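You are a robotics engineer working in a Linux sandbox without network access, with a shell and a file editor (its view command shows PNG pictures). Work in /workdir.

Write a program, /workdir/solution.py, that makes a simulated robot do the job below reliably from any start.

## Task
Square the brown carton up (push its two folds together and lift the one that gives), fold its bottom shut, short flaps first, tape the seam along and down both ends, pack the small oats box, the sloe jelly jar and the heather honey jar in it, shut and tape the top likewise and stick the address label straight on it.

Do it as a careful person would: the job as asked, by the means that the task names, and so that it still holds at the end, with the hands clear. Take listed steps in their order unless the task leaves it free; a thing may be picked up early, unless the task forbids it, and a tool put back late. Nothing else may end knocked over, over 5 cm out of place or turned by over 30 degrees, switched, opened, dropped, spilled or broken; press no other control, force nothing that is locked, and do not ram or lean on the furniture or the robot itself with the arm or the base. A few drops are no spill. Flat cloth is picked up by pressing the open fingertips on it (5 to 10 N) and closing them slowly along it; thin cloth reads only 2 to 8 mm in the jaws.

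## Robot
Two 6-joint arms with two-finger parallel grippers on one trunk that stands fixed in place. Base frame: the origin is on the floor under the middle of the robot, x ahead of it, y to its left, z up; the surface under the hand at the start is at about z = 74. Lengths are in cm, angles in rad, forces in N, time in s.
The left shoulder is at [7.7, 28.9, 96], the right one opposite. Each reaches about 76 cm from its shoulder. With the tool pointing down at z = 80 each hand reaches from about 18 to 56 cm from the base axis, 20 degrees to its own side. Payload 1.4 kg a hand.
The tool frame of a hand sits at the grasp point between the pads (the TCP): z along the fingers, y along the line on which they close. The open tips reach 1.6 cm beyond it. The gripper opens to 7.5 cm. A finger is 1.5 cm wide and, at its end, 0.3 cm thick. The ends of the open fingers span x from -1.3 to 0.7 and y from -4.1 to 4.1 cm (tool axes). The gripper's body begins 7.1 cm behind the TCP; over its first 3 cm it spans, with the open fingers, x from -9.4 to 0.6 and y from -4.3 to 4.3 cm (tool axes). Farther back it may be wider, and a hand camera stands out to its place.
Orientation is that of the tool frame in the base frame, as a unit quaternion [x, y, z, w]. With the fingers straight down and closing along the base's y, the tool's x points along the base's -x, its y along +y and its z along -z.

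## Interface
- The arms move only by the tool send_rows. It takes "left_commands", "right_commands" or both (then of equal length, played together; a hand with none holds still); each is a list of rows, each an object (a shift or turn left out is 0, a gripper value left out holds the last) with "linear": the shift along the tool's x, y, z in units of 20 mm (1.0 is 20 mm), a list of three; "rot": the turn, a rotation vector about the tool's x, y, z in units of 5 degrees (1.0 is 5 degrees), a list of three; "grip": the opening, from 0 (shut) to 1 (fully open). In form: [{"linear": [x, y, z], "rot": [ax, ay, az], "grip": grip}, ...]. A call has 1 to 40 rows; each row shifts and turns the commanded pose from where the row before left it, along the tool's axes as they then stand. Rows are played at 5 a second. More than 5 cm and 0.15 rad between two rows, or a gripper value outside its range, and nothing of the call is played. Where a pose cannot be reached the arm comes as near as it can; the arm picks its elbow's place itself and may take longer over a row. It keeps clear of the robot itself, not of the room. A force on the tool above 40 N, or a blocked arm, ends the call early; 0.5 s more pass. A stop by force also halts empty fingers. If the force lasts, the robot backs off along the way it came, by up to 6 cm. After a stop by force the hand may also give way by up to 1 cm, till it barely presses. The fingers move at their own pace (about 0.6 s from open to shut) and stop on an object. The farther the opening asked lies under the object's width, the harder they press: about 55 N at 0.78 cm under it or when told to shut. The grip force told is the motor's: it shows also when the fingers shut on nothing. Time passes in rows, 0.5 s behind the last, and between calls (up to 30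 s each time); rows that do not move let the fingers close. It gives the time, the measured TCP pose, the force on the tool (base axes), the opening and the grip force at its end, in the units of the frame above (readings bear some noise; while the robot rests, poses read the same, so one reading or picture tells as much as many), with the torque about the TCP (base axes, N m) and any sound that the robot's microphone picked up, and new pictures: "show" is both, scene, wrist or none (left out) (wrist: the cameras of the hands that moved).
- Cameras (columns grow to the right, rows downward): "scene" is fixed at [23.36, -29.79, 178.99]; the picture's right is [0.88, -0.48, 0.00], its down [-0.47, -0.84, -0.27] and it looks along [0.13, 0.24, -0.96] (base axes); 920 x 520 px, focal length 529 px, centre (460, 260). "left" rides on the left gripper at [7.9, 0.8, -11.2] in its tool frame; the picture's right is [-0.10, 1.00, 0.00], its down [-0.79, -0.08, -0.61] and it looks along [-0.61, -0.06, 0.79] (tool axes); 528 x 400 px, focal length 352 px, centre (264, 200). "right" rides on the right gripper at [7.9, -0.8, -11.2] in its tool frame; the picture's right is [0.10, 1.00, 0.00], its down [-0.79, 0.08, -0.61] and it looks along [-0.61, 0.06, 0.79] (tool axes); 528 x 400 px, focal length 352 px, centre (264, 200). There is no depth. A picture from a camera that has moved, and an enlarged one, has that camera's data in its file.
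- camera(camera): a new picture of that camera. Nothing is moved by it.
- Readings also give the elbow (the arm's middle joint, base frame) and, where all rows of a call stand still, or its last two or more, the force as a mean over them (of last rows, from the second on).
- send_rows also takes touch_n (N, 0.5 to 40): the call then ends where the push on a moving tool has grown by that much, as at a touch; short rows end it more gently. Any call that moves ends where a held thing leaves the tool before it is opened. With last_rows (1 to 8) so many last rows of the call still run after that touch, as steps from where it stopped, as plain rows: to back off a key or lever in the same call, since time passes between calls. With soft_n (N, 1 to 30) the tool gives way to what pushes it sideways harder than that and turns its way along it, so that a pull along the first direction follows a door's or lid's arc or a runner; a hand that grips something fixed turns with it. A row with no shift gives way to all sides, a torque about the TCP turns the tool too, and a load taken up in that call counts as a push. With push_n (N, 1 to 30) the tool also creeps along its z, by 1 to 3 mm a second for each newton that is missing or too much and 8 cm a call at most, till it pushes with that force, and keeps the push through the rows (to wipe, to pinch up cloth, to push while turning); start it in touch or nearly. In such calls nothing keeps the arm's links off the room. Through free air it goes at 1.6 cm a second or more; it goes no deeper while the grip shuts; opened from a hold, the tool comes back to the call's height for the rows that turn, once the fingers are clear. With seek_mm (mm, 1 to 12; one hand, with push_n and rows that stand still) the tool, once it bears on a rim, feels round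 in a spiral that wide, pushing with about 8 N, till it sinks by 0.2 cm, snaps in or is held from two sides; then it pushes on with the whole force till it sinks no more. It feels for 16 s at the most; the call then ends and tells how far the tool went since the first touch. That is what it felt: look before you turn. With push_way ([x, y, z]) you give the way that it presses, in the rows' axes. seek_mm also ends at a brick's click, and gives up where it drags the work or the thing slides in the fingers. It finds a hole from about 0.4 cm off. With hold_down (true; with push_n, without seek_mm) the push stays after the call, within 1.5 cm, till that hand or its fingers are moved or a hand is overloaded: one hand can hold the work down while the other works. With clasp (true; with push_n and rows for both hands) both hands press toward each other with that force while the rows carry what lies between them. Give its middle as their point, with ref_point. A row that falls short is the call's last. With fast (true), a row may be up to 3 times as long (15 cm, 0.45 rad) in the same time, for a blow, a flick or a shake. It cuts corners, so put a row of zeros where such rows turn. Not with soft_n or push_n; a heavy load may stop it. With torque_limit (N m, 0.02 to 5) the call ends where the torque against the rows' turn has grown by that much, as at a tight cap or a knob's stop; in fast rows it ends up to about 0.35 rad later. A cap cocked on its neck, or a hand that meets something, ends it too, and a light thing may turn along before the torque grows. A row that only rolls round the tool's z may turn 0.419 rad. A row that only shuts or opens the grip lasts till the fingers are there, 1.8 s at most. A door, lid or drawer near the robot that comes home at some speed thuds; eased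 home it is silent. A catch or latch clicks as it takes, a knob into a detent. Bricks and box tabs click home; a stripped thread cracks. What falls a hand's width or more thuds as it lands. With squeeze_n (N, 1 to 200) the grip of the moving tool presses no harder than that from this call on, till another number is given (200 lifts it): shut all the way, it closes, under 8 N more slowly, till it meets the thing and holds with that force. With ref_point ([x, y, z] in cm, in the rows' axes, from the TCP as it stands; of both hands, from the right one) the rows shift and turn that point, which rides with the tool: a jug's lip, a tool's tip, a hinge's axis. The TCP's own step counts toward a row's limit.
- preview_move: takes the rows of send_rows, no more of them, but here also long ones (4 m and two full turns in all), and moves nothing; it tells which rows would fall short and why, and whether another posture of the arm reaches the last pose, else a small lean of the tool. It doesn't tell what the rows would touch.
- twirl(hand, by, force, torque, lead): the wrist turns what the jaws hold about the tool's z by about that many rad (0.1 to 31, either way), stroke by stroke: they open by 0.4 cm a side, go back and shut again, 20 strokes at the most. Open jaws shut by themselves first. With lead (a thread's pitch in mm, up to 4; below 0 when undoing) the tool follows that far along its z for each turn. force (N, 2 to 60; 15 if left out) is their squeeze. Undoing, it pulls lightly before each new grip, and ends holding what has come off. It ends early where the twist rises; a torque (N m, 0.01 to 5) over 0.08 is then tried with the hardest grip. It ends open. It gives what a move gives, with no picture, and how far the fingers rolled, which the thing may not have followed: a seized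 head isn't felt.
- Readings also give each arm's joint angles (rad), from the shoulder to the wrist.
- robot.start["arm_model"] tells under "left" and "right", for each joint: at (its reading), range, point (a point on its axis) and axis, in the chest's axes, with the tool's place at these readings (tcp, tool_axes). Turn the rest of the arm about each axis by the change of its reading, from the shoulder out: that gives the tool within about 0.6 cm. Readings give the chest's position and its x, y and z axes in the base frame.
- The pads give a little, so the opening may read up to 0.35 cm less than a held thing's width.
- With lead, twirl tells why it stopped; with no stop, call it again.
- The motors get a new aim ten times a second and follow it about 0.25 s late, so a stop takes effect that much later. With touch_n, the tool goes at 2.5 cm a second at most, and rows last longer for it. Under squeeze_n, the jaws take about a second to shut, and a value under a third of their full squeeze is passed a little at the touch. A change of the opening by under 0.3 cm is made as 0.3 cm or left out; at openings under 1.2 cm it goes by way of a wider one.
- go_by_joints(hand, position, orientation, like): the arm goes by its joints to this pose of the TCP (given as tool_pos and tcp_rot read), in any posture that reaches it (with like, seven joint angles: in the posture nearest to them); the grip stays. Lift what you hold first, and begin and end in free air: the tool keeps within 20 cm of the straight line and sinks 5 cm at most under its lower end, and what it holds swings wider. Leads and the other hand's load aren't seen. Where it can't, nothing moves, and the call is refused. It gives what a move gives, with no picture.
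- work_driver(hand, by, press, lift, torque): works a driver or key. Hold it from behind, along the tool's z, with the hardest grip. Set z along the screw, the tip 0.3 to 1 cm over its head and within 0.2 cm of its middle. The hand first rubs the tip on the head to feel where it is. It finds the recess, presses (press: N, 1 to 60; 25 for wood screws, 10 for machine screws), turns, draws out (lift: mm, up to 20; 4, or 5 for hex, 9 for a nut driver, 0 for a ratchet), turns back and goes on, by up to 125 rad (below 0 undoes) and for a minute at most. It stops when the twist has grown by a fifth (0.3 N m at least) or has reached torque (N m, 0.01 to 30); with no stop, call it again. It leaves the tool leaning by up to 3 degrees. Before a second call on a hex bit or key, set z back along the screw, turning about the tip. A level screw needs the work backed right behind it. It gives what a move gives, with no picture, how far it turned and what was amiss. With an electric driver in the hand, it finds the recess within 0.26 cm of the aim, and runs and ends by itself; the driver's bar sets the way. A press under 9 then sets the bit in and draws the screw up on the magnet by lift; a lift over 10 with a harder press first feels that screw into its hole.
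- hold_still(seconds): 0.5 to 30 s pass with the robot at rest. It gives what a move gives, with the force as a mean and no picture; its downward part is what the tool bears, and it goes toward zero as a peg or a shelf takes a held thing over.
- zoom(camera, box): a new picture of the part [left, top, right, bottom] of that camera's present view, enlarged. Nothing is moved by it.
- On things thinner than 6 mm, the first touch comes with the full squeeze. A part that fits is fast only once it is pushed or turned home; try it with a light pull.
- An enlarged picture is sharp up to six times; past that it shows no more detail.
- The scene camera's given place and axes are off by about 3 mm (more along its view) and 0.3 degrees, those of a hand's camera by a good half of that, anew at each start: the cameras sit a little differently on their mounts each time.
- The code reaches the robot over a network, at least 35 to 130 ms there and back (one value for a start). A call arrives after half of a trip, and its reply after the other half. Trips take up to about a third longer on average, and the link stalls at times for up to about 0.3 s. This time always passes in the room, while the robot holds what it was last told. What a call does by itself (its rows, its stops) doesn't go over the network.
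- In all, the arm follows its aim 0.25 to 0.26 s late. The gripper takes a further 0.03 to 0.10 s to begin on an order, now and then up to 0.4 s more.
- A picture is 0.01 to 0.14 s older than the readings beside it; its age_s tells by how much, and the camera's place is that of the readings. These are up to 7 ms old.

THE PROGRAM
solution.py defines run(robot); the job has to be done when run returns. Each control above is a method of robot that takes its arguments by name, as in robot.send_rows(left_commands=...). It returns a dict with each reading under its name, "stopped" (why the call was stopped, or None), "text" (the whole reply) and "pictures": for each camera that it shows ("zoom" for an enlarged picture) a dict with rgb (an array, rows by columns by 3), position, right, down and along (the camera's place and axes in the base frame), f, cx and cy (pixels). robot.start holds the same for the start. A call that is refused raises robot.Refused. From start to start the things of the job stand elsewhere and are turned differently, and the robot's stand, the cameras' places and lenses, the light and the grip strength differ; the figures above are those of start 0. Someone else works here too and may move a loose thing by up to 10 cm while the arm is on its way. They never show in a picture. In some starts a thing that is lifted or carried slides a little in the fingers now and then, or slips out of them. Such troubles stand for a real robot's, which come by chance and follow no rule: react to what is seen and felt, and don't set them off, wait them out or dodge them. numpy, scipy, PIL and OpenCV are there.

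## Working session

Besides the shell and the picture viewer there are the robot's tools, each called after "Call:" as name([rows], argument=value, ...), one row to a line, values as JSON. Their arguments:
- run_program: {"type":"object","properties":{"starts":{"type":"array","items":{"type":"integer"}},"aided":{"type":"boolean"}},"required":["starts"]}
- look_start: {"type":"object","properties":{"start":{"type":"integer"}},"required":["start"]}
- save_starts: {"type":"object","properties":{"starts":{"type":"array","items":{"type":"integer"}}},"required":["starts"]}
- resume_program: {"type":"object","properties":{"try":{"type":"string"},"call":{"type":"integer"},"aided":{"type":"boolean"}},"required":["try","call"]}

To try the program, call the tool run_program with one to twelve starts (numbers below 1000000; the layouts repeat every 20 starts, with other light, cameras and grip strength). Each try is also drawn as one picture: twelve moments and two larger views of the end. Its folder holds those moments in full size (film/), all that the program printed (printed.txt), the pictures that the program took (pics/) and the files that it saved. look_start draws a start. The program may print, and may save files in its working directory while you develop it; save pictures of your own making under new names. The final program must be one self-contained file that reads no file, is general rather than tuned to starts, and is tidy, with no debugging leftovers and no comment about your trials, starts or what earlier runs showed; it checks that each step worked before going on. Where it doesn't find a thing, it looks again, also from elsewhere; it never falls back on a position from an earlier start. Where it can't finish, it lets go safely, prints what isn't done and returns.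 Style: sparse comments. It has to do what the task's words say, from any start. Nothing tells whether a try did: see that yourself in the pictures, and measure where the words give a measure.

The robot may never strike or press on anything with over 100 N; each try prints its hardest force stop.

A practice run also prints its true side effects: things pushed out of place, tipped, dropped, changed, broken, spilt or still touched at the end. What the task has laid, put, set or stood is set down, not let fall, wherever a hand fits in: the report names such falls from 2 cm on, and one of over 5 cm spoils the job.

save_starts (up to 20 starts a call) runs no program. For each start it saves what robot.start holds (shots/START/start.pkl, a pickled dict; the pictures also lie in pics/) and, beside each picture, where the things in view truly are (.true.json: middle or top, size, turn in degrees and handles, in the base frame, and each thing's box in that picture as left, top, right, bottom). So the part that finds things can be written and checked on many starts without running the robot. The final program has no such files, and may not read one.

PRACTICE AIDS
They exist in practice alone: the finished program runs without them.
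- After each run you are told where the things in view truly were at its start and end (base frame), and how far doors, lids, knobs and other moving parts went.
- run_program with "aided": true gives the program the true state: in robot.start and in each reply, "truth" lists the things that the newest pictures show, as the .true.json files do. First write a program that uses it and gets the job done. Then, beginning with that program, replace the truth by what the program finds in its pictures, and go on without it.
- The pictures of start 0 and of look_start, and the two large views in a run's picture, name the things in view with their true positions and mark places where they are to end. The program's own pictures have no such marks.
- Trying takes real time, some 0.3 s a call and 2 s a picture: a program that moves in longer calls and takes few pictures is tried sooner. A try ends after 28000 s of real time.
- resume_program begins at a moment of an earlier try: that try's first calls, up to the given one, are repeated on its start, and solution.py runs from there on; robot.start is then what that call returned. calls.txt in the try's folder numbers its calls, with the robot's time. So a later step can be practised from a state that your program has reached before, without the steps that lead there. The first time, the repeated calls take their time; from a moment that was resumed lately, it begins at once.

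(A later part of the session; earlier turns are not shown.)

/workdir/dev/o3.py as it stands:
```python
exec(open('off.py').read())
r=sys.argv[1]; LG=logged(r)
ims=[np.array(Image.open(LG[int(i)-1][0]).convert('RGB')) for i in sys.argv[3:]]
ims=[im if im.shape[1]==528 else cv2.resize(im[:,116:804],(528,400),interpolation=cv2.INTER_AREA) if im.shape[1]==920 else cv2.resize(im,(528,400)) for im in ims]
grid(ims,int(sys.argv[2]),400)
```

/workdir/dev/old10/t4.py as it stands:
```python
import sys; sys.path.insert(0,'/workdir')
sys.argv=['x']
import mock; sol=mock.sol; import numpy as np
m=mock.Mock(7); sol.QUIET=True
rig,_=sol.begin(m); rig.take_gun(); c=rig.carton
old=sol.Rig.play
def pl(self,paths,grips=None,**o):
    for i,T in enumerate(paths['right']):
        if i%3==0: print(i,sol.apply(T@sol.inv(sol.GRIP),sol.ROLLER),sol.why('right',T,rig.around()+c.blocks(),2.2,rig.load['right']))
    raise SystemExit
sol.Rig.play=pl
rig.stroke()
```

```bash
cd /workdir/dev; grep -n "^FACING\|FACING =" *.py | head -3; cat s_flaps.py
```

```text
s_open.py:5:FACING, STILTS, UPRIGHT = rad(-77), 12.6, 5.45


# ---------------------------------------------------------------- folding an end shut

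CREASE = {"left": 34, "right": 34, "front": 54, "back": 54}
LONG_FLAPS = "front", "back"
HOLD = 19
ACROSS = {"left": "right", "right": "left", "front": "back", "back": "front"}


def touching(p, R, push):
    """Tool pose whose shut fingertips just meet a surface at p, pushing along `push`."""
    k = R.T @ unit(push)
    return tip(p, R, vec(-0.3 + 0.9 * np.clip(3 * k[0], -1, 1), 0.3 * np.clip(3 * k[1], -1, 1), 1.6))


def leaning(carton, hand, tilt):
    """Fingers down, camera toward the robot, and the hand leant to its own side."""
    return axes(-Z + math.tan(rad(tilt)) * SIDE[hand] * carton.a, x=-carton.b)


def on_flap(carton, name, along, r, angle, off=0.0):
    """A place on the flap's outer face and the way to push there."""
    middle, way, inward, _ = carton.wall(name)
    f = rad(angle)
    push = inward * math.cos(f) - carton.u * math.sin(f)
    return middle + HINGE[name] * carton.u + along * way + r * (carton.u * math.cos(f) + inward * math.sin(f)) - (BOARD + off) * push, push


def raking(carton, hand, last, blocks, other=None):
    """The start, and the poses, ways to push and forces, of fingertips that fold a short flap in to this angle."""
    inward, name, variants = carton.wall(hand)[2], hand + " flap", []
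    arc = (42, 6.2), (62, 5.9), (80, 5.5), (100, 5.1), (min(last, 128), 4.7), (last, 4.4)
    flaps = [block(*carton.but(**{hand: rad(a)}).panels()[name]) for a, _ in arc]
    for tilt, lean, roll in itertools.product((-2, 6, 14, 22), (-8, 0, 8, 18), (-60, -30, 0, 30, 60)):
        R = turn(carton.a, rad(lean)) @ leaning(carton, hand, tilt) @ turn(Z, rad(roll))
        way = [touching(p, turn(np.cross(Z, inward), rad(max(0, a - 135) / 3)) @ R, push) for a, r in arc for p, push in [on_flap(carton, hand, -4.5, r, a)]]
        cramped = max(0, -min(clearance(balls(hand, way[k])[TIPS:], [flaps[k]]) for k in (0, 2, 5)))
        start = touching(on_flap(carton, hand, -4.5, 4.8, 0, 2.0)[0], R, inward)
        variants.append((cramped + abs(tilt - 6) / 80 + abs(lean) / 80 + abs(roll) / 100, way + [start]))
    room, (cost, (*way, start)) = pick(hand, variants, blocks + carton.blocks(name), other=other)
    print('   rake', hand, round(room, 1), round(cost, 1))  #D
    while clearance(balls(hand, start)[:-LINKS], [block(*carton.panels()[name])]) < 1.5:
        start = pose(-0.5 * inward) @ start
    return start, [(T, on_flap(carton, hand, 0, r, max(30, a - 12))[1], CREASE[hand] * min(1.25, 0.6 + a / 200) / r) for T, (a, r) in zip(way, arc)]


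def pinching(carton, name, along, tilt, roll, deep=3.4):
    middle, way, inward, _ = carton.wall(name)
    p = middle + (HINGE[name] + FLAP - deep) * carton.u + along * way + (6 * math.sin(carton.flaps[name]) - BOARD / 2) * inward
    return tip(p, axes(-carton.u + math.tan(rad(tilt)) * way, x=roll * way))


def shearing_hands(now, spot, blocks):
    upright = standing(now.o, azimuth(now.a), STILTS, now.angle)
    states = [upright.but(**now.flaps)] + [upright.but(blend(upright.T, spot.T, s), a) for s, a in ((0.5, max(now.angle, rad(65))), (1, rad(90)), (1, rad(120)), (1, rad(146)))]
    rooms, holds = [], {}
    for h, name, places in (("left", "front", (-8.8, -7.5, -6, -4.5, -3)), ("right", "right", (0, -2, 2))):
        variants = []
        for tilt, roll, along in itertools.product((12, 24, 36, 44), (1, -1), places):
            way = [pinching(c, name, along, tilt, roll) for c in states]
            cramped = 2 * max(0, 0.8 - min(clearance(balls(h, way[0], w), states[0].blocks(name + " flap", name)) for w in (1, 2.2, 3.4)))
            if holds:
                cramped += max(0, 1 - between(balls("left", holds["left"][-1]), balls(h, way[-1])))
            variants.append((abs(tilt - 24) / 60 + abs(along - places[0]) / 10 + cramped, way))
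        room, (cost, holds[h]) = pick(h, variants, blocks)
        rooms.append(room - cost)
    return rooms + [min(between(balls("left", A), balls("right", B)) for A, B in zip(*holds.values()))], holds


# Flap angle, distance from the crease, share of the hand's lean, force and its angle.
PLOUGH = (22, 5.8, 0, 5.5, 42), (42, 6.5, 0, 7.5, 42), (58, 6.7, 0.1, 8.5, 45), (74, 6.4, 0.4, 10, 58), (90, 5.9, 0.8, 12, 76), (91, 4.5, 1, 15, 86)
# Flap angle, the hand's lean, its opening, distance from the crease and force.
HOOK = ((30, 30, BOARD, 4.6, 0), (50, 48, BOARD, 4.6, 2), (48, 28, 2.8, 5.9, 6.5), (61, 18, 3.4, 6.1, 8.5), (74, 8, 4.0, 6.0, 10.5), (86, -3, 4.5, 5.7, 12.5),
        (91, -3, 4.5, 5.2, 19))


def astride(carton, name, along, tilt, roll, angle, lean, opening, r):
    """Tool pose with the outer fingertip on a flap and the inner one beyond its edge."""
    _, way, inward, _ = carton.wall(name)
    up, across = (carton.u * math.cos(rad(a)) + inward * math.sin(rad(a)) for a in (lean, lean + 90))
    return tip(on_flap(carton, name, along, r, angle)[0] + opening / 2 * across, axes(math.tan(rad(tilt)) * way - up, x=roll * way))


def back_hand(carton, blocks, deep):
    variants, flap, angle = [], carton.blocks("back", "right flap"), deg(carton.flaps["back"])
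    for tilt, roll, along, lean in itertools.product((-33, -22, -10, 0, 12), (1, -1), (5.7,) if deep else (3, 5), (0,) if deep else (0, 10, 20)):
        leant = lean + (0 if deep else np.clip(angle - 15, 0, 30))
        steps = (angle, leant, BOARD, 4.6), (0, 0, 4.0, -0.2) if deep else (leant, leant, BOARD, 4.6), *(step[:4] for step in HOOK)
        way = [astride(carton, "back", along + 2 * (roll > 0 and not deep), tilt, roll, *step) for step in steps]
        cramped = deep * max(0, -clearance(balls("right", way[1], 4.0)[2 * len(FINGER):], flap))
        variants.append((abs(tilt + 22) / 60 + lean / 25 + along / 20 + 2 * cramped, way[1:], way))
    return pick("right", variants, blocks, opening=3.0)


def front_hand(carton, blocks, other):
    sweep = [block(*carton.but(back=rad(a)).panels()["back flap"]) for a in (25, 45, 65)]
    variants = []
    for along, tilt, (first, last), roll in itertools.product((-3, -5, -7), (33, 42), ((0, 35), (8, 35), (0, 45), (0, 25)), (0, -20)):
        at = lambda s: turn(carton.a, rad(first + s * (last - first))) @ leaning(carton, "left", tilt) @ turn(Z, -s * rad(roll))
        way = [touching(p, at(s), push) for a, r, s, *_ in PLOUGH for p, push in [on_flap(carton, "front", along, r, a)]]
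        start = touching(on_flap(carton, "front", along, 5.8, deg(carton.flaps["front"]), 3.2)[0], at(0), carton.b)
        cramped = max(0, 0.8 - clearance(balls("left", way[-1]), sweep))
        variants.append((cramped + abs(along) / 15 + tilt / 60 + first / 15 + last / 100, [start] + way))
    return pick("left", variants, blocks, other=other)


def flaring_hand(carton, hand, name, along, most, blocks, other):
    """A fingertip bends the flap outward from within."""
    _, way, inward, _ = carton.wall(name)
    variants = []
    for tilt, lean, roll in itertools.product((0, 15, -15, 30, -30, 42, -42), (0, 10, -10, 22), (1, -1)):
        R = axes(math.tan(rad(tilt)) * way - math.tan(rad(lean)) * inward - Z, x=roll * way)
        steps = []
        for angle, r, off in ((0, 5.6, 2.5), (most / 3, 5.6, 0), (2 * most / 3, 5.4, 0), (most, 5.2, 0)):
            p, push = on_flap(carton, name, along, r, angle, -BOARD - off)
            steps.append((touching(p, R, -push), -push * (0 if off else (0.45 - angle / 110) * CREASE[name] / r)))
        variants.append((abs(tilt) / 60 + abs(lean) / 40, [T for T, _ in steps] + [backed(steps[0][0], 0, 3)], steps))
    return pick(hand, variants, blocks + carton.blocks(name + " flap", name), other=other)


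class Folder(Opener):
    def flare(self):
        """Bends the short flaps outward, to make room for the hand."""
        ways = {h: flaring_hand(self.carton, h, h, -2.5, -55, self.around(), None)[1][2] for h in SIDE}
        self.approach(**{h: ease(h, backed(way[0][0], 0, 4)) for h, way in ways.items()}, grips=SHUT)
        self.move(**{h: [pushing(h, T, force) for T, force in way] for h, way in ways.items()}, speed=8)
        self.move(**{h: [way[1][0], ease(h, backed(way[0][0], 0, 4))] for h, way in ways.items()}, speed=10)

    def spread(self):
        """Bends the long flaps outward, or the short ones would catch on them."""
        carton = self.carton
        other = balls("left", pinching(carton, "front", -8, -20, 1), 4.5) + vec(0, 0, 0, 1)
        room, (_, _, way) = max((flaring_hand(carton, "right", "back", along, -25, self.around(), other) for along in (5, 7.5)), key=lambda plan: plan[0] - plan[1][0])
        print('   spread', round(room, 1))  #D
        self.pinch("left", "front", np.vstack([balls("right", T) for T, _ in way]) + vec(0, 0, 0, 1))
        held = self.at("left")
        hinge = carton.wall("front")[0] + HINGE["front"] * carton.u
        bent = lambda angle: ease("left", pose(hinge, turn(carton.a, rad(angle))) @ pose(-hinge) @ held)
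        self.travel(right=ease("right", backed(way[0][0], 0, 4)), grips={"right": 0})
        self.move(right=[pushing("right", T, force) for T, force in way], speed=8,
                  left=[pushing("left", bent(7 * k), -force * [1, 1, 0] - 2 * Z) for k, (_, force) in enumerate(way)])
        self.move(right=[way[1][0], ease("right", backed(way[0][0], 0, 4))], left=bent(7), speed=10)
        self.let_go("left")
        self.park()

    def shear(self, spot):
        """Both hands work the creases past square, so that the carton stays square."""
        room, holds = shearing_hands(self.carton, spot, self.around())
        print('   shear', np.round(room, 1))  #D
        self.approach(**{h: ease(h, backed(way[0], 4.5)) for h, way in holds.items()}, grips=dict.fromkeys(SIDE, 3.4))
        self.move(**{h: way[0] for h, way in holds.items()}, speed=8)
        self.nip(*SIDE)
        up = lambda T: backed(T, 0, 0.8)
        self.move(**{h: [up(T) for T in way] for h, way in holds.items()}, speed=10)
        self.move(**{h: [up(way[3]), up(way[2]), way[2]] for h, way in holds.items()}, speed=10)
        self.carton = spot
        self.let_go("left", "right")

    def pinch(self, hand, name, other):
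        """Takes hold of the front flap or of the hand's short one, clear of the balls that the other hand will sweep."""
        carton = self.carton
        way, places = (SIDE[hand], (-8, -9, -6.5, -5)) if name == "front" else (1, (-4.2,))
        variants = [(abs(tilt - 25) / 60 + abs(along - places[0]) / 8, [pinching(carton, name, way * along, way * tilt, roll)])
                    for tilt in (0, 10, 20, 32, 44) for roll in ((1, -1) if name == "front" else (-1,)) for along in places]
        room, (_, (T,)) = pick(hand, variants, self.around() + carton.blocks(name, name + " flap"), opening=4.5, other=other)
        print('   pinch', name, round(room,1))  #D
        self.approach(**{hand: ease(hand, backed(T, 4.5))}, grips={hand: 4.5})
        self.go(hand, T, speed=8)
        self.nip(hand)

    def rake(self, most, holder=None):
        """Folds short flaps in to these angles, past level so that they stay down. Tells which of them went along.
        The holder takes the first push in line, at the flap across; after that the folded flap keeps the carton square."""
        carton, ways, swept = self.carton, {}, None
        for hand, last in most.items():
            ways[hand] = raking(carton, hand, last, self.around(), swept)
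            swept = np.vstack([balls(hand, T) for T, _, _ in ways[hand][1]])
        if holder:
            self.pinch(holder, holder if carton.flaps[holder] < rad(12) else "front", swept)
            seen = self.glance(loose=1.5, bend=0.05) or carton
            if np.abs(seen.cloud() - carton.cloud()).max() > 1.2:
                carton = self.carton = carton.but(seen.T, seen.angle)
                ways = {h: raking(carton, h, last, self.around(), self.cloud(holder)) for h, last in most.items()}
        held = holder and self.at(holder)
        self.approach(**{h: ease(h, way[0]) for h, way in ways.items()}, grips=dict.fromkeys(ways, 0))
        moved = self.carton.T @ inv(carton.T)
        aside = {h: self.miss(h, moved @ way[0]) @ carton.b for h, way in ways.items()}
        more, brace, drift = dict.fromkeys(ways, -0.6), np.zeros(3), np.zeros(3)
        goal = lambda h, k: pose(drift + aside[h] * carton.b) @ moved @ ways[h][1][k][0]
        self.move(**{h: ease(h, pose(aside[h] * carton.b) @ moved @ way[0]) for h, way in ways.items()})
        if PEEK: self.peek()  #D
        for k in range(6):
            push = {h: way[1][k][1] for h, way in ways.items()}
            for _ in range(3):
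                force = {h: (way[1][k][2] + more[h]) * push[h] for h, way in ways.items()}
                aims = {h: pushing(h, goal(h, k), force[h]) for h in ways}
                if holder:
                    aims[holder] = pushing(holder, held, brace - sum(force.values()) * [1, 1, 0] - 2 * Z)
                self.move(**aims, speed=10)
                if holder:
                    drift = -self.miss(holder, held) * [1, 1, 0]
                lag = {h: self.miss(h, goal(h, k)) @ push[h] for h in ways}
                aside = {h: np.clip(0.5 * (aside[h] + self.miss(h, goal(h, k)) @ carton.b), -1, 1) for h in ways}
                print('   lag', k, *[round(v, 1) for v in (*lag.values(), *aside.values())], drift[:2].round(1))  #D
                if PEEK and _ == 0: self.peek()  #D
                more, brace = {h: np.clip(more[h] + (1.5 if lag[h] > 0 else 0.5) * lag[h], -2, 4) for h in ways}, 0.6 * brace - drift
                if max(lag.values()) < 0.8:
                    break
            if max(lag.values()) > (1.7 if k < 3 else 2.5):
                break
        back = {h: [goal(h, i) for i in range(min(k, 4), 0, -1)] or [ways[h][0]] for h in ways}
        self.move(**{h: way + [ease(h, backed(way[-1], 0, 4))] for h, way in back.items()}, **{holder: held} if holder else {}, speed=15)
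        done = [h for h in most if k == 5 and -2.8 < lag[h] < 1.5]
        self.carton = self.carton.but(**{h: rad(min(88, 0.6 * (most[h] - 11))) for h in done})
        if holder:
            self.let_go(holder)
        return done

    def fold_long(self):
        """The right hand stands astride the back flap and keeps the short flap under it down;
        the left ploughs the front flap down with its sloped side and keeps it there."""
        carton, fixed = self.carton, self.around()
        deep = carton.flaps["right"] < rad(84)
        room, (_, _, back) = back_hand(carton, fixed, deep)
        print('   back', round(room, 1))  #D
        room, (_, front) = front_hand(carton, fixed, np.vstack([balls("right", T, 4 if deep else 3) for T in back[1:]]))
        print('   front', round(room, 1))  #D
        self.travel(left=ease("left", pose(-3 * carton.a - carton.b) @ front[0]), grips={"left": 0})
        self.travel(right=ease("right", backed(back[0], 4.5)), grips={"right": 4.5})
        self.go("right", back[0], speed=8)
        down = -(9 if deep else 2) * Z
        if deep:
            self.go("right", [blend(back[0], back[1], 0.4), pushing("right", back[1], down)], grip=4.0, speed=6)
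        else:
            self.go("right", back[1], grip=0, rest=3, squeeze_n=25)
        self.go("left", ease("left", front[0]), speed=10)
        held, more, drift = self.at("right"), 0.0, np.zeros(3)
        k = min(3, sum(rad(a) < carton.flaps["front"] for a, *_ in PLOUGH))
        while k < len(PLOUGH):
            a, r, _, force, way = PLOUGH[k]
            push = on_flap(carton, "front", 0, r, way)[1]
            self.move(left=pushing("left", pose(drift) @ front[k + 1], (force + more) * push), speed=8,
                      right=pushing("right", back[1], down - drift - (force + more) * push * [1, 1, 0]))
            drift = -self.miss("right", held) * [1, 1, 0]
            lag, slid = np.array([push, np.cross(carton.a, push)]) @ self.miss("left", pose(drift) @ front[k + 1])
            print('   plough', a, round(lag, 1), round(slid, 1), drift[:2].round(1), round(more, 1))  #D
            if PEEK: self.peek()  #D
            k, more = (k + 1, more) if max(lag, slid) < 1.5 else (max(0, k - 1), more + 1.5)
            if more > 5:
                raise Amiss("the front flap does not go down")
        if deep:
            self.go("right", back[0], speed=8)
            self.jaws("right", 0, squeeze_n=25)
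            if PEEK: self.peek(); print('      miss', self.miss('right', back[0]), self.force('right'), self.width('right'))  #D
        held, more, drift = self.at("left"), 0.0, np.zeros(3)
        for T, (a, _, opening, r, force) in zip(back[2:], HOOK):
            push, pinched = on_flap(carton, "back", 0, r, a - 8)[1], opening < 1
            if not pinched and self.width("right") < 1:
                self.jaws("right", opening)
            for _ in range(3):
                self.move(left=pushing("left", front[-1], -15 * Z - drift - 0.5 * (force + more) * push * [1, 1, 0]), speed=8,
                          right=pushing("right", pose(drift) @ T, min(19, force + more) * push), grips={"right": 0 if pinched else opening})
                drift = -self.miss("left", held) * [1, 1, 0]
                lag = self.miss("right", pose(drift) @ T) @ push
                print('   hook', a, round(lag, 1), self.miss("right", pose(drift) @ T).round(1), drift[:2].round(1), round(more, 1))  #D
                if PEEK: self.peek()  #D
                if pinched or a > 80 or lag < 0.6:
                    break
                more = min(5, more + 1.5 * lag)
        if abs(self.miss("right", pose(drift) @ T) @ carton.b) > 2.2:
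            raise Amiss("the back flap does not go down")
        self.carton = carton.but(**dict.fromkeys(HINGE, math.pi / 2))

    def hold_shut(self):
        """The left hand's open fingers press both long flaps down."""
        carton = self.carton
        variants = [(abs(tilt - 30) / 40, [astride(carton, "front", -6, tilt, -1, 90, 0, 5.0, 5.0)]) for tilt in (20, 30, 40)]
        room, (_, (shut,)) = pick("left", variants, self.around(), opening=5.0, other=self.cloud("right"))
        print('   hold', round(room, 1))  #D
        ridge = FLAP * max(0, *(math.cos(carton.flaps[name]) for name in LONG_FLAPS))
        self.travel(left=ease("left", backed(shut, 0, 3 + ridge)), grips={"left": 5.0 + ridge / 2})
        self.go("left", backed(shut, 0, 0.5), speed=8)
        self.go("left", pushing("left", shut, -HOLD * Z), grip=5.0, speed=8)
        self.carton, self.pressing = carton.but(**dict.fromkeys(HINGE, math.pi / 2)), shut
        print('   held shut', self.miss('left', shut))  #D
        if PEEK: self.peek()  #D
        if abs(self.miss("left", shut) @ carton.b) > 1.7:
            raise Amiss("the long flaps are not held down")

    def stands_up(self, name):
        """Whether the latest views show card where this flap would stand out from the shut carton."""
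        c = self.carton
        hull = boxes([(frame, size + 1.6) for frame, size in c.panels().values()])
        for angle in (0, 15, 30):
            points, found = np.array([on_flap(c, name, along, r, angle)[0] for along in range(-9, 10, 2) for r in (4.5, 6.5)]), []
            for view in self.views:
                uv = project(view.pic, points)
                found += [*view.read("brown", uv)[view.clear(uv, (points - view.eye) @ view.pic["along"]) & (view.cast(uv, *hull)[1] < 0)]]
            print('   stands', name, angle, len(found), round(np.mean(found or [0]), 2))  #D
            if len(found) > 5 and np.mean(found) > 0.75:
                return True
        return False

    def lift_off(self, hand):
        self.go(hand, [pushing(hand, self.at(hand), -3 * Z), ease(hand, backed(self.at(hand), 0, 4))], speed=10)
```

```bash
cd /workdir/dev; grep -A400 "^-- ck 6" ../runs/143_start112/log.txt | grep -v "plough\|hook\|  lag" | sed -n 20,110p | cut -c1-150; grep sites ../runs/143_start112/log.txt | tail -1
```

```text
   ! stop 396.1 out of reach ["right hand out of reach, approached as far as the arm can: row 1 (row 1: the arm can't take that pose from this posture
   hold 0.7
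   held shut [-0.01 -1.01  0.5 ]
   look#143 slr [0.43] d0.15 o[ 38.9 -14.4  86.3] yaw-94 th87 err[-0.5  0.4] 2 th6 flaps 89 90 90 91 / 90 90 90 90
   stands front 0 12 0.77
   AMISS a long flap is not down
   ! stop 415.2 out of reach ['right hand out of reach, approached as far as the arm can: row 1 (row 1: joint 6 at its end (1 is at the shoulder); sho
== shut_long () t418
   look#146 slr [0.35 0.41 0.36 0.39 0.42 0.43 0.36 0.42 0.37] d0.15 o[ 39.4 -14.4  86.4] yaw-93 th88 err[-0.9  0.1] 2 th-2 flaps 53 53 89 91 / 52 96 
   hold 2.0
   held shut [-0.43 -0.43  0.72]
   look#149 slr [0.43] d0.16 o[ 39.4 -14.3  86.4] yaw-94 th87 err[-0.6  0.7] 2 th1 flaps 90 90 90 91 / 90 90 90 90
   take gun -5.6
   found gun k0 0.55 true[ 51.6 -65.4  76.9] yaw27.0 tilt0 err[-1.5 -0.8] -0
   [440.7] gripped | r [ 54.1 -63.8  76.3] e[0.8 0.  1.7] r7.8 F[0 0 3] w2.17
   in hand gun [0.59 0.06 0.07] [-0.  -0.3  0.3] 0.61
   look#156 sl [0.61] d0.28 o[ 39.4 -14.3  86.4] yaw-94 th87 err[-0.6  0.1] 2 th1 flaps 90 90 90 91 / 90 90 90 90
   roller [14.5  0.6 -1. ]
   ~ ['heard: rip']
   roller [11.8 -0.1  3.8]
   ~ ['heard: rip']
   roller [11.8 -0.1  4.7]
   roller [11.8 -0.1  5.3]
   roller [11.   0.2  7.1]
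   roller [ 8.7 -0.9  7.5]
   ~ ['heard: rip']
   roller [3.2 0.4 6.9]
   ~ ['heard: snap']
   roller [-7.7  0.4  7. ]
   roller [-7.5 -0.3 20. ]
   ! tight way 0.4 ('right', 'reach:1.0')
   in hand gun [-0.1   0.05  0.08] [0.  0.4 0.2] 0.68
   found gun k0 0.59 true[ 51.9 -65.5  76.9] yaw26.0 tilt0 err[-1.1 -0.7] 0
   look#163 slr [0.49] d0.13 o[ 39.4 -14.3  86.4] yaw-94 th87 err[-0.9 -0.1] 2 th0 flaps 90 90 90 91 / 90 90 90 90
   tape [0.8 0.8 0.8 0.  0.  0.  0.  0.  0.  0.2 0.2]
== shut_long () t504
   look#169 slr [0.39 0.41 0.42 0.48] d0.14 o[ 39.4 -14.3  86.4] yaw-94 th88 err[-0.9 -0.1] 2 th0 flaps 90 90 90 91 / 90 90 90 90
   hold 2.0
   held shut [ 0.04 -0.81  0.71]
   look#172 slr [0.38] d0.25 o[ 39.4 -14.3  86.4] yaw-94 th87 err[-0.5  0.8] 2 th0 flaps 90 90 90 91 / 90 90 90 90
   look#175 slr [0.45] d0.19 o[ 39.4 -14.3  86.4] yaw-94 th87 err[-0.6  0.3] 2 th-0 flaps 90 90 90 91 / 90 90 90 90
   take gun -7.1
   ! tight way 0.0 ('right', 'reach:1.0')
   found gun k0 0.60 true[ 51.9 -65.5  76.9] yaw26.0 tilt0 err[-1.4 -0.8] -0
   [543.0] gripped | r [ 54.7 -64.1  76.4] e[ 1.  -0.1  2. ] r8.3 F[-3  2  4] w2.20
   in hand gun [0.38 0.06 0.05] [ 0.  -0.2  0.2] 0.59
   look#182 sl [0.48] d0.24 o[ 39.5 -14.3  86.4] yaw-94 th88 err[-0.6  0.3] 2 th-1 flaps 90 90 90 91 / 90 90 90 90
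   roller [14.7  1.2 -0.2]
   ~ ['heard: rip']
   roller [12.1 -0.3  3.6]
   ~ ['heard: rip']
   roller [12.1 -0.3  4.6]
   roller [12.1 -0.2  5.4]
   roller [ 9.9 -0.1  7.4]
   ~ ['heard: rip, rip']
   roller [3.2 0.1 6.9]
   ~ ['heard: snap']
   roller [-7.5 -0.   7. ]
   ~ ['heard: rip, snap']
   roller [-7.5 -0.5 20. ]
   ! tight way 0.4 ('right', 'reach:1.0')
   in hand gun [-0.06  0.05  0.08] [0.  0.3 0.1] 0.61
   found gun k0 0.57 true[ 51.9 -65.5  76.9] yaw24.0 tilt0 err[-1.1 -0.7] -1
   look#189 slr [0.49] d0.14 o[ 39.4 -14.3  86.4] yaw-93 th87 err[-0.9 -0.1] 2 th-1 flaps 90 90 90 91 / 90 90 90 90
   tape [0.7 0.7 0.7 0.  0.  0.  0.  0.3 0.4 0.4 0.2]
== shut_long () t608
   look#195 slr [0.4  0.41 0.42 0.49] d0.14 o[ 39.4 -14.3  86.4] yaw-93 th87 err[-0.9 -0.1] 2 th-0 flaps 90 90 90 91 / 91 90 90 90
   hold 2.0
   held shut [ 0.15 -0.6   0.71]
   look#198 slr [0.39] d0.23 o[ 39.5 -14.3  86.4] yaw-93 th87 err[-0.6  1.1] 2 th-1 flaps 90 90 90 91 / 90 90 90 90
   look#201 slr [0.4] d0.23 o[ 39.5 -14.3  86.4] yaw-93 th87 err[-0.6  1. ] 2 th-1 flaps 90 90 90 91 / 90 90 90 90
   wide search 0.3735203 0.3803837296575653
   look#207 slr [0.39] d0.29 o[ 39.5 -14.3  86.3] yaw-93 th87 err[0.4 0.5] 12 th-2 flaps 90 90 90 91 / 90 90 90 90
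   take gun -5.9
   found gun k0 0.56 true[ 51.9 -65.5  76.9] yaw24.0 tilt0 err[-1.4 -0.8] -1
   [633.1] gripped | r [ 54.5 -63.9  76.2] e[ 0.7 -0.4  1.6] r7.8 F[-3  2  5] w2.20
   in hand gun [0.47 0.06 0.12] [0.  0.  0.2] 0.62
   look#214 sl [0.16] d0.60 o[ 39.5 -14.3  86.4] yaw-94 th87 err[0.4 0.4] 12 th-2 flaps 90 90 90 91 / 90 90 90 90
   roller [15.2  1.1  0.3]
   roller [12.6 -1.1  3.1]
   roller [12.8 -0.7  4.3]
   roller [12.8 -0.6  5.1]
   roller [11.8  0.2  7. ]
   roller [ 8.7 -1.   7.4]
   roller [3.4 0.5 7. ]
   roller [-7.   0.6  7. ]
   roller [-7.7 -0.2 19.9]
   ! tight way 0.3 ('right', 'reach:1.0')
   in hand gun [-0.06  0.03  0.09] [0.  0.5 0.1] 0.68
   found gun k0 0.59 true[ 51.7 -65.6  76.9] yaw24.0 tilt0 err[-1.1 -0.7] 0
   look#221 slr [0.5] d0.14 o[ 39.5 -14.3  86.4] yaw-93 th87 err[-0.9 -0.1] 2 th-1 flaps 90 90 90 91 / 90 90 90 90
   sites [ 41.5 -13. ] [41.5 -2.5] 33.0 41.5
```

```bash
cd /workdir/dev; python3 o3.py 143_start112 3 161 162 163 187 188 189; grep "   tape" ../runs/143_start112/log.txt
```

```text
   tape [0.8 0.8 0.8 0.  0.  0.  0.  0.  0.  0.2 0.2]
   tape [0.7 0.7 0.7 0.  0.  0.  0.  0.3 0.4 0.4 0.2]
   tape [0.7 0.7 0.7 0.  0.  0.  0.  0.2 0.7 0.7 0.6]
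   tape [1.1 1.  1.  0.  0.  0.  0.2 0.8 0.3 0.2 0.2]
   tape [0.9 0.8 0.8 0.  0.  0.  0.2 0.8 0.7 0.3 0.2]
   tape [1.  1.  0.9 0.  0.  0.  0.2 0.8 0.7 0.2 0.2]
```

View /workdir/pics/z.jpg

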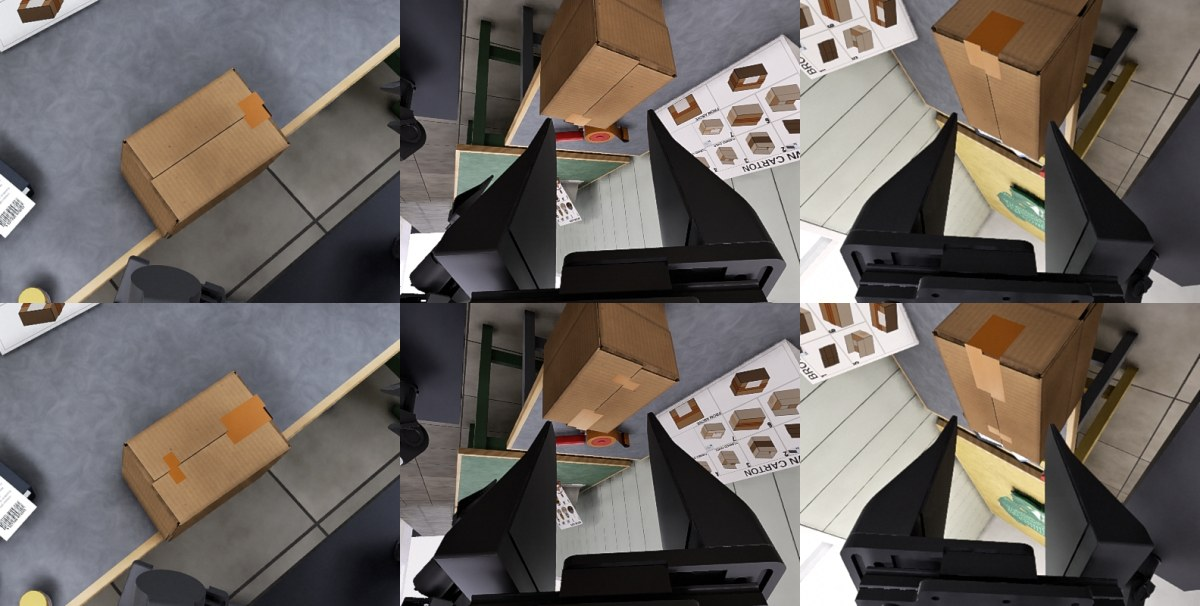

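```bash
cd /workdir/dev; cat t4.py; python3 t4.py 143_start112 143_start102 143_start103 143_start117 2>&1 | cut -c1-230; grep -n "def report_gun" -A14 dbg.py
```

```text
import re,glob,sys
for f in sorted(glob.glob('/workdir/runs/1[34]*_start*/log.txt')):
    if not any(k in f for k in sys.argv[1:]): continue
    s='';
    for l in open(f):
        if 'in hand gun' in l and not s: s=f.split('/')[3][-6:]+' p'+l.split('[')[2].split()[1].strip(']')+' '
        elif l.startswith('   roller'):
            a,b,u=map(float,l.split('[')[1].split(']')[0].split()); s+=f'{a:.0f}/{b:.1f}/{u:.1f} '
        elif 'heard' in l and s: s+=''.join(w[0].upper() for w in re.findall('rip|snap|thud',l))+' '
        elif l.startswith('   tape'): print(s,'OK' if l.count('0. ')<2 else 'BAD'); s=''
        elif l.startswith('=='): s=''
art102 p0.8 15/0.6/0.4 RR 12/-0.3/4.2 12/-0.0/5.2 11/0.3/6.7 9/-0.6/7.1 RR 3/-0.2/6.7 RR -8/-0.1/6.8 S -8/0.5/19.6  OK
art102 p0.9 15/0.6/-0.0 R 12/-0.4/3.8 R 12/0.0/4.8 12/0.1/5.7 9/-0.4/7.1 RR 3/-0.1/6.7 RR -8/-0.0/6.8 S -8/0.4/19.6  OK
art102 p1.3 14/0.6/0.6 RR 12/-0.3/4.0 12/-0.0/5.1 11/0.3/6.4 9/-0.7/7.0 RR 3/-0.4/6.6 RRR -8/-0.1/6.7 S -9/0.4/19.0  OK
art102 p0.8 15/0.7/0.4 RR 12/-0.3/4.0 12/-0.1/4.9 11/0.2/5.9 9/-0.4/6.9 RR 3/-0.1/6.5 RRR -8/-0.1/6.6 S -8/0.6/18.8  OK
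art103 p-0.1 15/0.6/0.1 R 12/-0.1/4.0 12/0.1/5.0 12/0.1/6.0 9/-0.6/7.0 RR 4/-0.3/6.8 RRR -7/-0.1/6.7 S -8/0.5/19.7  OK
art103 p0.8 15/0.5/0.1 R 12/-0.2/4.1 12/0.2/5.1 11/0.3/6.3 9/-0.6/7.0 RR 4/-0.3/6.7 RRR -7/-0.2/6.7 S -8/0.5/19.7  OK
art103 p0. 15/0.7/0.8 RR 12/-0.2/4.4 11/0.4/6.1 10/-0.2/6.9 RR 4/-0.7/6.5 RR -7/-0.4/6.4 S -8/0.4/19.4  OK
art103 p0.9 15/0.6/0.7 RR 12/-0.2/4.2 12/0.2/5.6 10/-0.1/6.8 RR 4/-0.5/6.4 RRR -8/-0.4/6.4 S -8/0.4/19.2  OK
art112 p-0.3 14/0.6/-1.0 R 12/-0.1/3.8 R 12/-0.1/4.7 12/-0.1/5.3 11/0.2/7.1 9/-0.9/7.5 R 3/0.4/6.9 S -8/0.4/7.0 -8/-0.3/20.0  BAD
art112 p-0.2 15/1.2/-0.2 R 12/-0.3/3.6 R 12/-0.3/4.6 12/-0.2/5.4 10/-0.1/7.4 RR 3/0.1/6.9 S -8/-0.0/7.0 RS -8/-0.5/20.0  BAD
art112 p0. 15/1.1/0.3 13/-1.1/3.1 13/-0.7/4.3 13/-0.6/5.1 12/0.2/7.0 9/-1.0/7.4 3/0.5/7.0 -7/0.6/7.0 -8/-0.2/19.9  BAD
art112 p0.1 15/1.3/-0.0 RR 13/-0.0/3.9 13/-0.1/4.7 13/-0.1/5.7 10/-0.2/7.5 RRR 3/-0.1/6.9 S -8/-0.1/6.9 -7/-0.7/20.1  BAD
art112 p-0.3 15/0.9/-0.1 R 12/-0.0/4.1 12/-0.1/4.9 12/-0.0/5.7 10/-0.3/7.6 R 3/-0.1/7.0 S -7/0.1/7.0 -7/-0.7/20.0  BAD
art112 p-0.1 15/1.1/-0.1 R 13/-0.1/4.0 R 13/-0.1/5.1 13/-0.1/5.8 10/-0.3/7.9 R 3/-0.1/7.0 S -7/-0.0/7.1 -7/-0.9/20.1  BAD
art117 p0.2 15/0.7/0.3 R 12/-0.4/4.1 R 12/-0.1/5.1 12/0.1/6.1 10/-0.0/7.5 RR 3/-0.2/7.2 RR -8/-0.0/7.3 S -8/0.3/19.6  OK
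art117 p1.1 15/0.8/0.4 R 12/-0.3/4.2 12/0.0/5.2 R 12/-0.0/5.7 10/0.3/7.3 RR 4/-0.2/7.2 RRR -8/0.0/7.2 S -8/-0.0/19.6  OK
art117 p0.6 15/1.4/0.7 RR 12/0.1/4.5 12/0.1/5.3 12/0.0/6.0 10/-0.1/7.4 RRR 3/-0.4/7.1 RR -8/-0.5/7.1 S -8/-0.5/19.6  OK
```

```bash
cd /workdir/dev; cat dbg.py | cut -c1-220; cat rig.py | sed -n 1,154p
```

```text
import pickle, os, builtins, traceback, time as _time
np.set_printoptions(precision=2, suppress=True, linewidth=200, legacy='1.25')
QUIET = False
def print(*a, **k):
    with open('log.txt','a') as f: builtins.print(*a, **k, file=f)
say = builtins.print
def show(rig, tag, hands=('left','right')):
    if QUIET: return
    s = f"[{rig.last['time']:.1f}] {tag}"
    for h in hands:
        T, C = rig.at(h), rig.aim[h]
        s += f" | {h[0]} {np.round(T[:3,3],1)} e{np.round(T[:3,3]-C[:3,3],1)} r{deg(gap(T,C)[1]):.1f} F{np.round(rig.force(h)).astype(int)} w{rig.width(h):.2f}"
    if rig.last['stopped']: s += ' STOP ' + rig.last['stopped'][:110]
    return print('  ',s)
    t = rig.last['text']
    for line in t.split('\n'):
        if not (line.startswith(('time','left_','right_','chest','left joints','right joints','stopped'))): s += ' // ' + line[:200]
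    print(s)
LOG = []
def _pic(self, camera, box=None):
    r = self.robot.camera(camera=camera) if box is None else self.robot.zoom(camera=camera, box=[int(round(b)) for b in box])
    self._truth = r.get('truth') or []
    LOG.append({'cam':camera,'truth':self._truth,'left':self.at('left'),'right':self.at('right'),'aim':dict(self.aim),'last':{k:v for k,v in self.last.items() if k!='pictures'}})
    LOG[-1]['skew']=dict(SKEW); LOG[-1]['carton']=freeze(self.carton)
    return r['pictures'][camera if box is None else 'zoom']
Rig.picture = _pic
RESUME = None; TRIES = {}
class Counting:
    def __init__(s, robot, n=0):
        s.r, s.n, s.start, s.Refused = robot, n, robot.start, robot.Refused
    def __getattr__(s, name):
        f = getattr(s.r, name)
        def g(**k):
            out = f(**k); s.n += 1
            return out
        return g
def gun_true(g, guess):
    def res(x):
        R=Rotation.from_rotvec(x).as_matrix()@guess[:3,:3]
        h=np.array(g['handles'][0]); c=np.array(g['centre'])
        half=np.abs(R[2])@vec(30.7,12.5,5.8)/2
        return np.r_[(R@vec(9.4,1.65,0)-(c-h))/0.1, wrap(math.atan2(R[1,0],R[0,0])-rad(g['yaw']))*57/0.4*math.hypot(R[0,0],R[1,0]), (deg(math.acos(np.clip(R[2,2],-1,1)))-g['tilt'])/0.4, (2*half-(g['foot_top_z'][1]-g['foo
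    s=least_squares(res,np.zeros(3)+1e-3)
    return pose(g['handles'][0],Rotation.from_rotvec(s.x).as_matrix()@guess[:3,:3])
def carton_true(rig):
    """frame (a: left to right, b: front to back, c) and wall angle from the truth of the newest picture"""
    T = {t['name'][13:]:t for t in rig._truth if t['name'].startswith('brown carton')}
    th = [t['now'] if k != 'back wall' else 180-t['now'] for k,t in T.items() if k.endswith('wall')]
    def parts(x):
        a, b, c = Rotation.from_rotvec(x[3:6]).as_matrix().T; c = -c
        s = a*math.cos(x[6]) + b*math.sin(x[6]); m = a*math.sin(x[6]) - b*math.cos(x[6])
        W = {'front':(-7.5*s,-b,5.08),'back':(7.5*s,b,5.08),'left':(-11*a,-m,4.62),'right':(11*a,m,4.62)}
        out = []
        for k,t in T.items():
            w = k.split()
            if k == '': out.append(x[:3]+W['front'][0]+0.175*W['front'][1]-t['centre'])
            elif k.endswith('wall'): out.append(x[:3]+W[w[0]][0]+0.175*W[w[0]][1]-t['centre'])
            elif k.endswith('flap'):
                up = c if w[1]=='top' else -c; o,nrm,h = W[w[0]]; f = rad(t['now'])
                out.append(x[:3]+o+h*up+3.8*(up*math.cos(f)-nrm*math.sin(f))+0.175*(nrm*math.cos(f)+up*math.sin(f))-t['centre'])
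        return np.r_[np.concatenate(out), [10*(x[6]-rad(v)) for v in th]]
    best = min((least_squares(parts, np.r_[40,-20,82,r,1.3]) for r in Rotation.random(6,random_state=1).as_rotvec()), key=lambda s:s.cost)
    a, b, c = Rotation.from_rotvec(best.x[3:6]).as_matrix().T
    flaps = {k.split()[0][0].replace('b','k')+k.split()[1][0].upper():t['now'] for k,t in T.items() if k.endswith('flap')}
    if 0: print(f"   o{np.round(best.x[:3],1)} yaw{deg(math.atan2(a[1],a[0])):.0f} {np.round(-c,2) if abs(c[2])<0.999 else ''} th{deg(best.x[6]):.1f}", ' '.join(f'{k}={v:.0f}' for k,v in sorted(flaps.items(), key=lambda 
    return best.x[:3], a, b, -c, best.x[6], flaps
def freeze(x):
    if isinstance(x, Carton): return ('CARTON', x.T, x.angle, x.flaps, x.lower)
    if isinstance(x, list) and x and isinstance(x[0], Carton): return [freeze(v) for v in x]
    if isinstance(x, dict): return {k:freeze(v) for k,v in x.items() if k!='rgb'}
    return x
def thaw(x):
    if isinstance(x, tuple) and len(x)==5 and isinstance(x[0],str) and x[0]=='CARTON': return Carton(*x[1:])
    if isinstance(x, list) and x and isinstance(x[0], tuple) and isinstance(x[0][0], str): return [thaw(v) for v in x]
    if isinstance(x, dict): return {k:thaw(v) for k,v in x.items()}
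    return x
def why(hand, T, blocks=(), opening=0.0, load=(), worked=(), other=None):
    q, room = solve(hand, T); joints = chain(hand, q)[1]; cloud = balls(hand, T, opening, load, joints)
    upper = np.column_stack([np.linspace(joints[0], joints[1], 8), [4.1] * 8])
    d = {'j%d'%np.argmin(np.minimum(q-LOW,HIGH-q)) if room>=np.minimum(q-LOW,HIGH-q).min()-1e-9 else 'reach':30*room, 'stand':clearance(cloud[:-7],[STAND,MAST]), 'self':apart(cloud[:-12],cloud[-7:]), 'worked':1+clearance
         'table':1.0 + (cloud[TIPS:, 2] - cloud[TIPS:, 3]).min() - TABLE}
    for i,b in enumerate(blocks): d['b(%d,%d)'%tuple(inv(b[0])[:2,3])] = clearance(cloud,[b])
    k = min(d,key=d.get); return f'{k}:{d[k]:.1f}'


def true_carton(truth, guess):
    class R: _truth = truth
    o,a,b,c,th,fl = carton_true(R)
    cands=[]
    for end,other,u in (('B','T',-c),('T','B',c)):
        for sa in (1,-1):
            bb=np.cross(u,sa*a); sb=np.sign(bb@b)
            names=dict(zip('lr',('left','right')[::sa])); names.update(zip('fk',('front','back')[::int(sb)]))
            cands.append(Carton(pose(o,np.column_stack([sa*a,bb,u])), th if sa*sb>0 else math.pi-th, {n:rad(fl.get(names_k+end,np.nan)) for n in HINGE for names_k in [[k for k,v in names.items() if v==n][0]]}, {n:rad(fl.
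    return min(cands,key=lambda k:gap(k.T,guess.T)[1])
def newest(n=3):
    return list({t['name']:t for l in LOG[-n:] if l['last']['time']==LOG[-1]['last']['time'] for t in l['truth']}.values())
def _report(self, c, shares, doubt):
    s=f"   look#{len(LOG)} {''.join((v.hand or 's')[0] for v in self.views)} {np.round(shares,2)} d{doubt:.2f}"
    T=newest()
    if c and sum(t['name'].startswith('brown carton') for t in T)>3:
        t=true_carton(T,c); F=lambda k:' '.join(f'{deg(v):.0f}' for v in k.flaps.values())
        s+=f" o{t.o.round(1)} yaw{deg(azimuth(t.a)):.0f} th{deg(t.angle):.0f} err{(c.o-t.o)[:2].round(1)} {deg(gap(c.T,t.T)[1]):.0f} th{deg(c.angle-t.angle):.0f} flaps {F(t)} / {F(c)}"
        if max(abs(np.nan_to_num(v)-c.lower[k])*(v==v) for k,v in t.lower.items())>0.15: s+=' lower '+' '.join(f'{k[0]}{deg(v):.0f}' for k,v in t.lower.items())
    print(s)
NAMES={'label':'address label','sloe':'sloe jelly jar','honey':'heather honey jar','oats':'small oats box','gun':'red tape gun'}
def _thing(self, name, x, k):
    for t in newest():
        if t['name']==NAMES[name]:
            p=(t.get('handles') or [t['centre']])[0]
            print(f"   found {name} k{k} {spot.last:.2f} true{np.round(p,1)} yaw{t['yaw']} tilt{t['tilt']} err{(x[:2]-p[:2]).round(1)} {deg(wrap(x[2]-rad(t['yaw']+90*(name=='label')),math.pi))*(name not in('sloe','honey'
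def _gun(self, roller):
    s=f"   roller {roller.round(1)}"
    if PEEK:
        self.picture('scene'); T=newest(1); g=[t for t in T if t['name']=='red tape gun']
        if g and sum(t['name'].startswith('brown carton') for t in T)>3:
            c=true_carton(T,self.carton); G=gun_true(g[0],self.at('right')@inv(self.held['right'][1]))
            s+=f" true {apply(inv(c.T)@G,ROLLER-2.9*Z).round(1)} carton {(inv(self.carton.T)@c.T)[:2,3].round(1)}"
    print(s)
def _peek(self):
    self.views_of(self.carton.o+8*Z,40,[]); self.picture('left'); self.picture('right'); t=true_carton(newest(),self.carton); B=inv(t.T)
    print(f"   peek#{len(LOG)} o{t.o.round(1)} yaw{deg(azimuth(t.a)):.0f} u{t.u[:2].round(2)} th{deg(t.angle):.1f}",' '.join(f'{deg(v):.0f}' for v in t.flaps.values()),*[f"{h[0]}{apply(B@self.at(h),TIP).round(1)}" for h 
Job.peek=_peek
PEEK=False
Job.report, Job.report_thing, Job.report_gun = _report, _thing, _gun
def ck(job, k):
    mem={n:v for n,v in job.__dict__.items() if n not in ('robot','_truth','views')}
    pickle.dump({'n':job.robot.n,'k':k,'skew':dict(SKEW),'mem':freeze(mem)}, open(f'ck_{k}.pkl','wb'))
def drive(robot, until=99):
    job = Job(Counting(robot, RESUME['n'] if RESUME else 0)) if not RESUME else Job.__new__(Job)
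    if RESUME:
        job.__dict__.update(thaw(RESUME['mem'])); job.robot=Counting(robot, RESUME['n']); SKEW.update(RESUME['skew']); job.__dict__.setdefault('missed',[]); job.__dict__.setdefault('creased',False); job.scene['rgb']=np.z
    steps, t0 = job.steps(), _time.time()
    try:
        for k in range(RESUME['k'] if RESUME else 0, min(until,len(steps))):
            ck(job,k); print(f'-- ck {k} call {job.robot.n} real {_time.time()-t0:.0f}')
            job.attempt(*steps[k][1:], **TRIES)
        k+=1; ck(job,k); say('reached', k)
    except Failed as e: say('FAILED', k, steps[k][0], e); print('FAILED',e)
    except Exception: say('CRASH', k, traceback.format_exc()[-700:])
    pickle.dump(LOG, open('log.pkl','wb'))
    return job


# ---------------------------------------------------------------- motion

DOWN = axes(-Z, x=-X)
OPENING = 7.5


class Failed(Exception):
    """The job can't be finished."""


class Amiss(Exception):
    """A step went wrong and may be tried anew."""


class Rig:
    """Keeps both arms' commanded poses and turns waypoints into rows."""

    def __init__(self, robot):
        self.robot, self.last = robot, robot.start
        SKEW.update(dict.fromkeys(SIDE, AS_READ))
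        self.aim = {h: self.at(h) for h in SIDE}

    def reading(self, hand):
        return pose(self.last[hand + "_tool_pos"], Rotation.from_quat(self.last[hand + "_tcp_rot"]).as_matrix())

    def at(self, hand):
        return as_true(hand, self.reading(hand))

    def force(self, hand):  #D
        return vec(*self.last[hand + "_contact_force"])  #D

    def miss(self, hand, goal):
        """The way from the fingertips to where they would be in this pose."""
        return apply(goal, TIP) - apply(self.at(hand), TIP)

    def width(self, hand):
        return self.last[hand + "_width"]

    def play(self, paths, grips=None, **options):
        """Plays one pose a row for each hand. Tells whether all were within reach."""
        n = max(len(p) for p in paths.values())
        paths = {h: [self.aim[h]] + [ease(h, T, spare=0.015) for T in list(p) + [p[-1]] * (n - len(p))] for h, p in paths.items()}
        paths = {h: [as_read(h, T) for T in p] for h, p in paths.items()}
        parts = [max(math.ceil(max(np.divide(gap(p[i], p[i + 1]), (4.95, 0.149))) + 1e-9) for p in paths.values()) for i in range(n)]
        source = [i for i, m in enumerate(parts) for _ in range(m)]
        paths = {h: p[:1] + [blend(p[i], p[i + 1], (k + 1) / m) for i, m in enumerate(parts) for k in range(m)] for h, p in paths.items()}
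        n = len(source)
        for first in range(0, n, 40):
            call = {}
            for h, path in paths.items():
                rows = []
                for i in range(first, min(first + 40, n)):
                    step = inv(path[i]) @ path[i + 1]
                    row = {"linear": (step[:3, 3] / 2).tolist(), "rot": (rotvec(step[:3, :3]) / rad(5)).tolist()}
                    if grips and grips.get(h) is not None:
                        g = grips[h][min(source[i], len(grips[h]) - 1)] if np.ndim(grips[h]) else grips[h]
                        row["grip"] = float(np.clip(g / OPENING, 0, 1))
                    rows.append(row)
                call[h + "_commands"] = rows
            self.last = self.robot.send_rows(**call, **options)
            stop = self.last["stopped"] or ("out of reach" if "out of reach" in self.last["text"] else None)
            for h, path in paths.items():
                part = path[first:first + 41]
                self.aim[h] = as_true(h, self.nearest(h, part) if stop else part[-1])
            if "commanded pose is now the measured one" in self.last["text"]:
                self.aim = {h: self.at(h) for h in SIDE}
            if stop: print('   ! stop', self.last['time'], str(stop)[:110], [l[:150] for l in self.last['text'].split('\n') if 'reach' in l or 'leant' in l][:1])  #D
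            if 'heard' in self.last['text']: print('   ~', [l for l in self.last['text'].split('\n') if 'heard' in l])  #D
            if self.last["stopped"]:
                raise Amiss(self.last["stopped"])
            if stop:
                return False
        return True

    def nearest(self, hand, path):
        here = self.reading(hand)
        fine = [blend(a, b, s) for a, b in zip(path, path[1:]) for s in np.linspace(0, 1, 11)]
        return min(fine, key=lambda T: gap(T, here)[0] + 5 * gap(T, here)[1])

    def move(self, left=None, right=None, speed=15.0, spin=0.6, grips=None, rest=0, **options):
        """Straight moves through waypoints; with both hands, their legs are played together."""
        ways = {h: [w] if np.ndim(w) == 2 else list(w) for h, w in (("left", left), ("right", right)) if w is not None}
        legs = max(len(w) for w in ways.values())
        paths, at = {h: [] for h in ways}, dict(self.aim)
        for k in range(legs):
            to = {h: w[min(k, len(w) - 1)] for h, w in ways.items()}
            n = max(max(gap(at[h], to[h])[0] / min(speed / 5, 4.9), gap(at[h], to[h])[1] / min(spin / 5, 0.147)) for h in ways)
            n = max(1, math.ceil(n - 1e-6))
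            for h in ways:
                paths[h] += [blend(at[h], to[h], (i + 1) / n) for i in range(n)]
            at.update(to)
        for h in paths:
            paths[h] += [paths[h][-1]] * rest
        return self.play(paths, grips, **options)

    def go(self, hand, way, grip=None, **options):
        return self.move(**{hand: way}, grips={hand: grip}, **options)

    def by_joints(self, hand, way, speed):
        """Rows that follow the joints' straight way through the waypoints."""
        qs = [np.clip(solve(hand, T)[0], LOW, HIGH) for T in way]
        fine = [blend(way[0], chain(hand, qs[0])[0], s) for s in np.linspace(0, 1, 21)]
        fine += [chain(hand, a + (b - a) * s)[0] for a, b in zip(qs, qs[1:]) for s in np.linspace(0, 1, 101)]
        path, at = [], way[0]
        for T, after in zip(fine, fine[1:]):
            d, a = gap(at, after)
            if d > speed / 5 or a > 0.14:
                path.append(T)
                at = T
        return path + [fine[-1]]

    def jaws(self, hand, opening, **options):
        return self.play({hand: [self.aim[hand]] * 2}, {hand: opening}, **options)

    def shift(self, hand, by, **options):
        return self.go(hand, pose(by) @ self.aim[hand], **options)

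    def settle(self, hand, goal, tries=2, within=0.2):
        """Takes up the lag of the soft joints."""
        for _ in range(tries):
            here = self.at(hand)
            d, a = gap(here, goal)
            if d < within and a < 0.02:
                break
            aim = self.aim[hand]
            self.go(hand, pose(aim[:3, 3] + goal[:3, 3] - here[:3, 3], goal[:3, :3] @ here[:3, :3].T @ aim[:3, :3]))

    def picture(self, camera, box=None):
        if box is None:
            return self.robot.camera(camera=camera)["pictures"][camera]
        return self.robot.zoom(camera=camera, box=[int(round(b)) for b in box])["pictures"]["zoom"]


def project(pic, p):
    d = np.asarray(p, float) - pic["position"]
    depth = d @ pic["along"]
    return np.stack([pic["cx"] + pic["f"] * (d @ pic["right"]) / depth, pic["cy"] + pic["f"] * (d @ pic["down"]) / depth], -1)


def ray(pic, uv):
    uv = np.asarray(uv, float)
    return (pic["along"] + (uv[..., :1] - pic["cx"]) / pic["f"] * pic["right"] + (uv[..., 1:] - pic["cy"]) / pic["f"] * pic["down"])


def on_level(pic, uv, z):
    d = ray(pic, uv)
    return pic["position"] + d * (z - pic["position"][2]) / d[..., 2:]


def mount(hand):
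    s = SIDE[hand]
    return vec(7.9, 0.8 * s, -11.2), axes(vec(-0.61, -0.06 * s, 0.79), x=vec(-0.10 * s, 1, 0))
```

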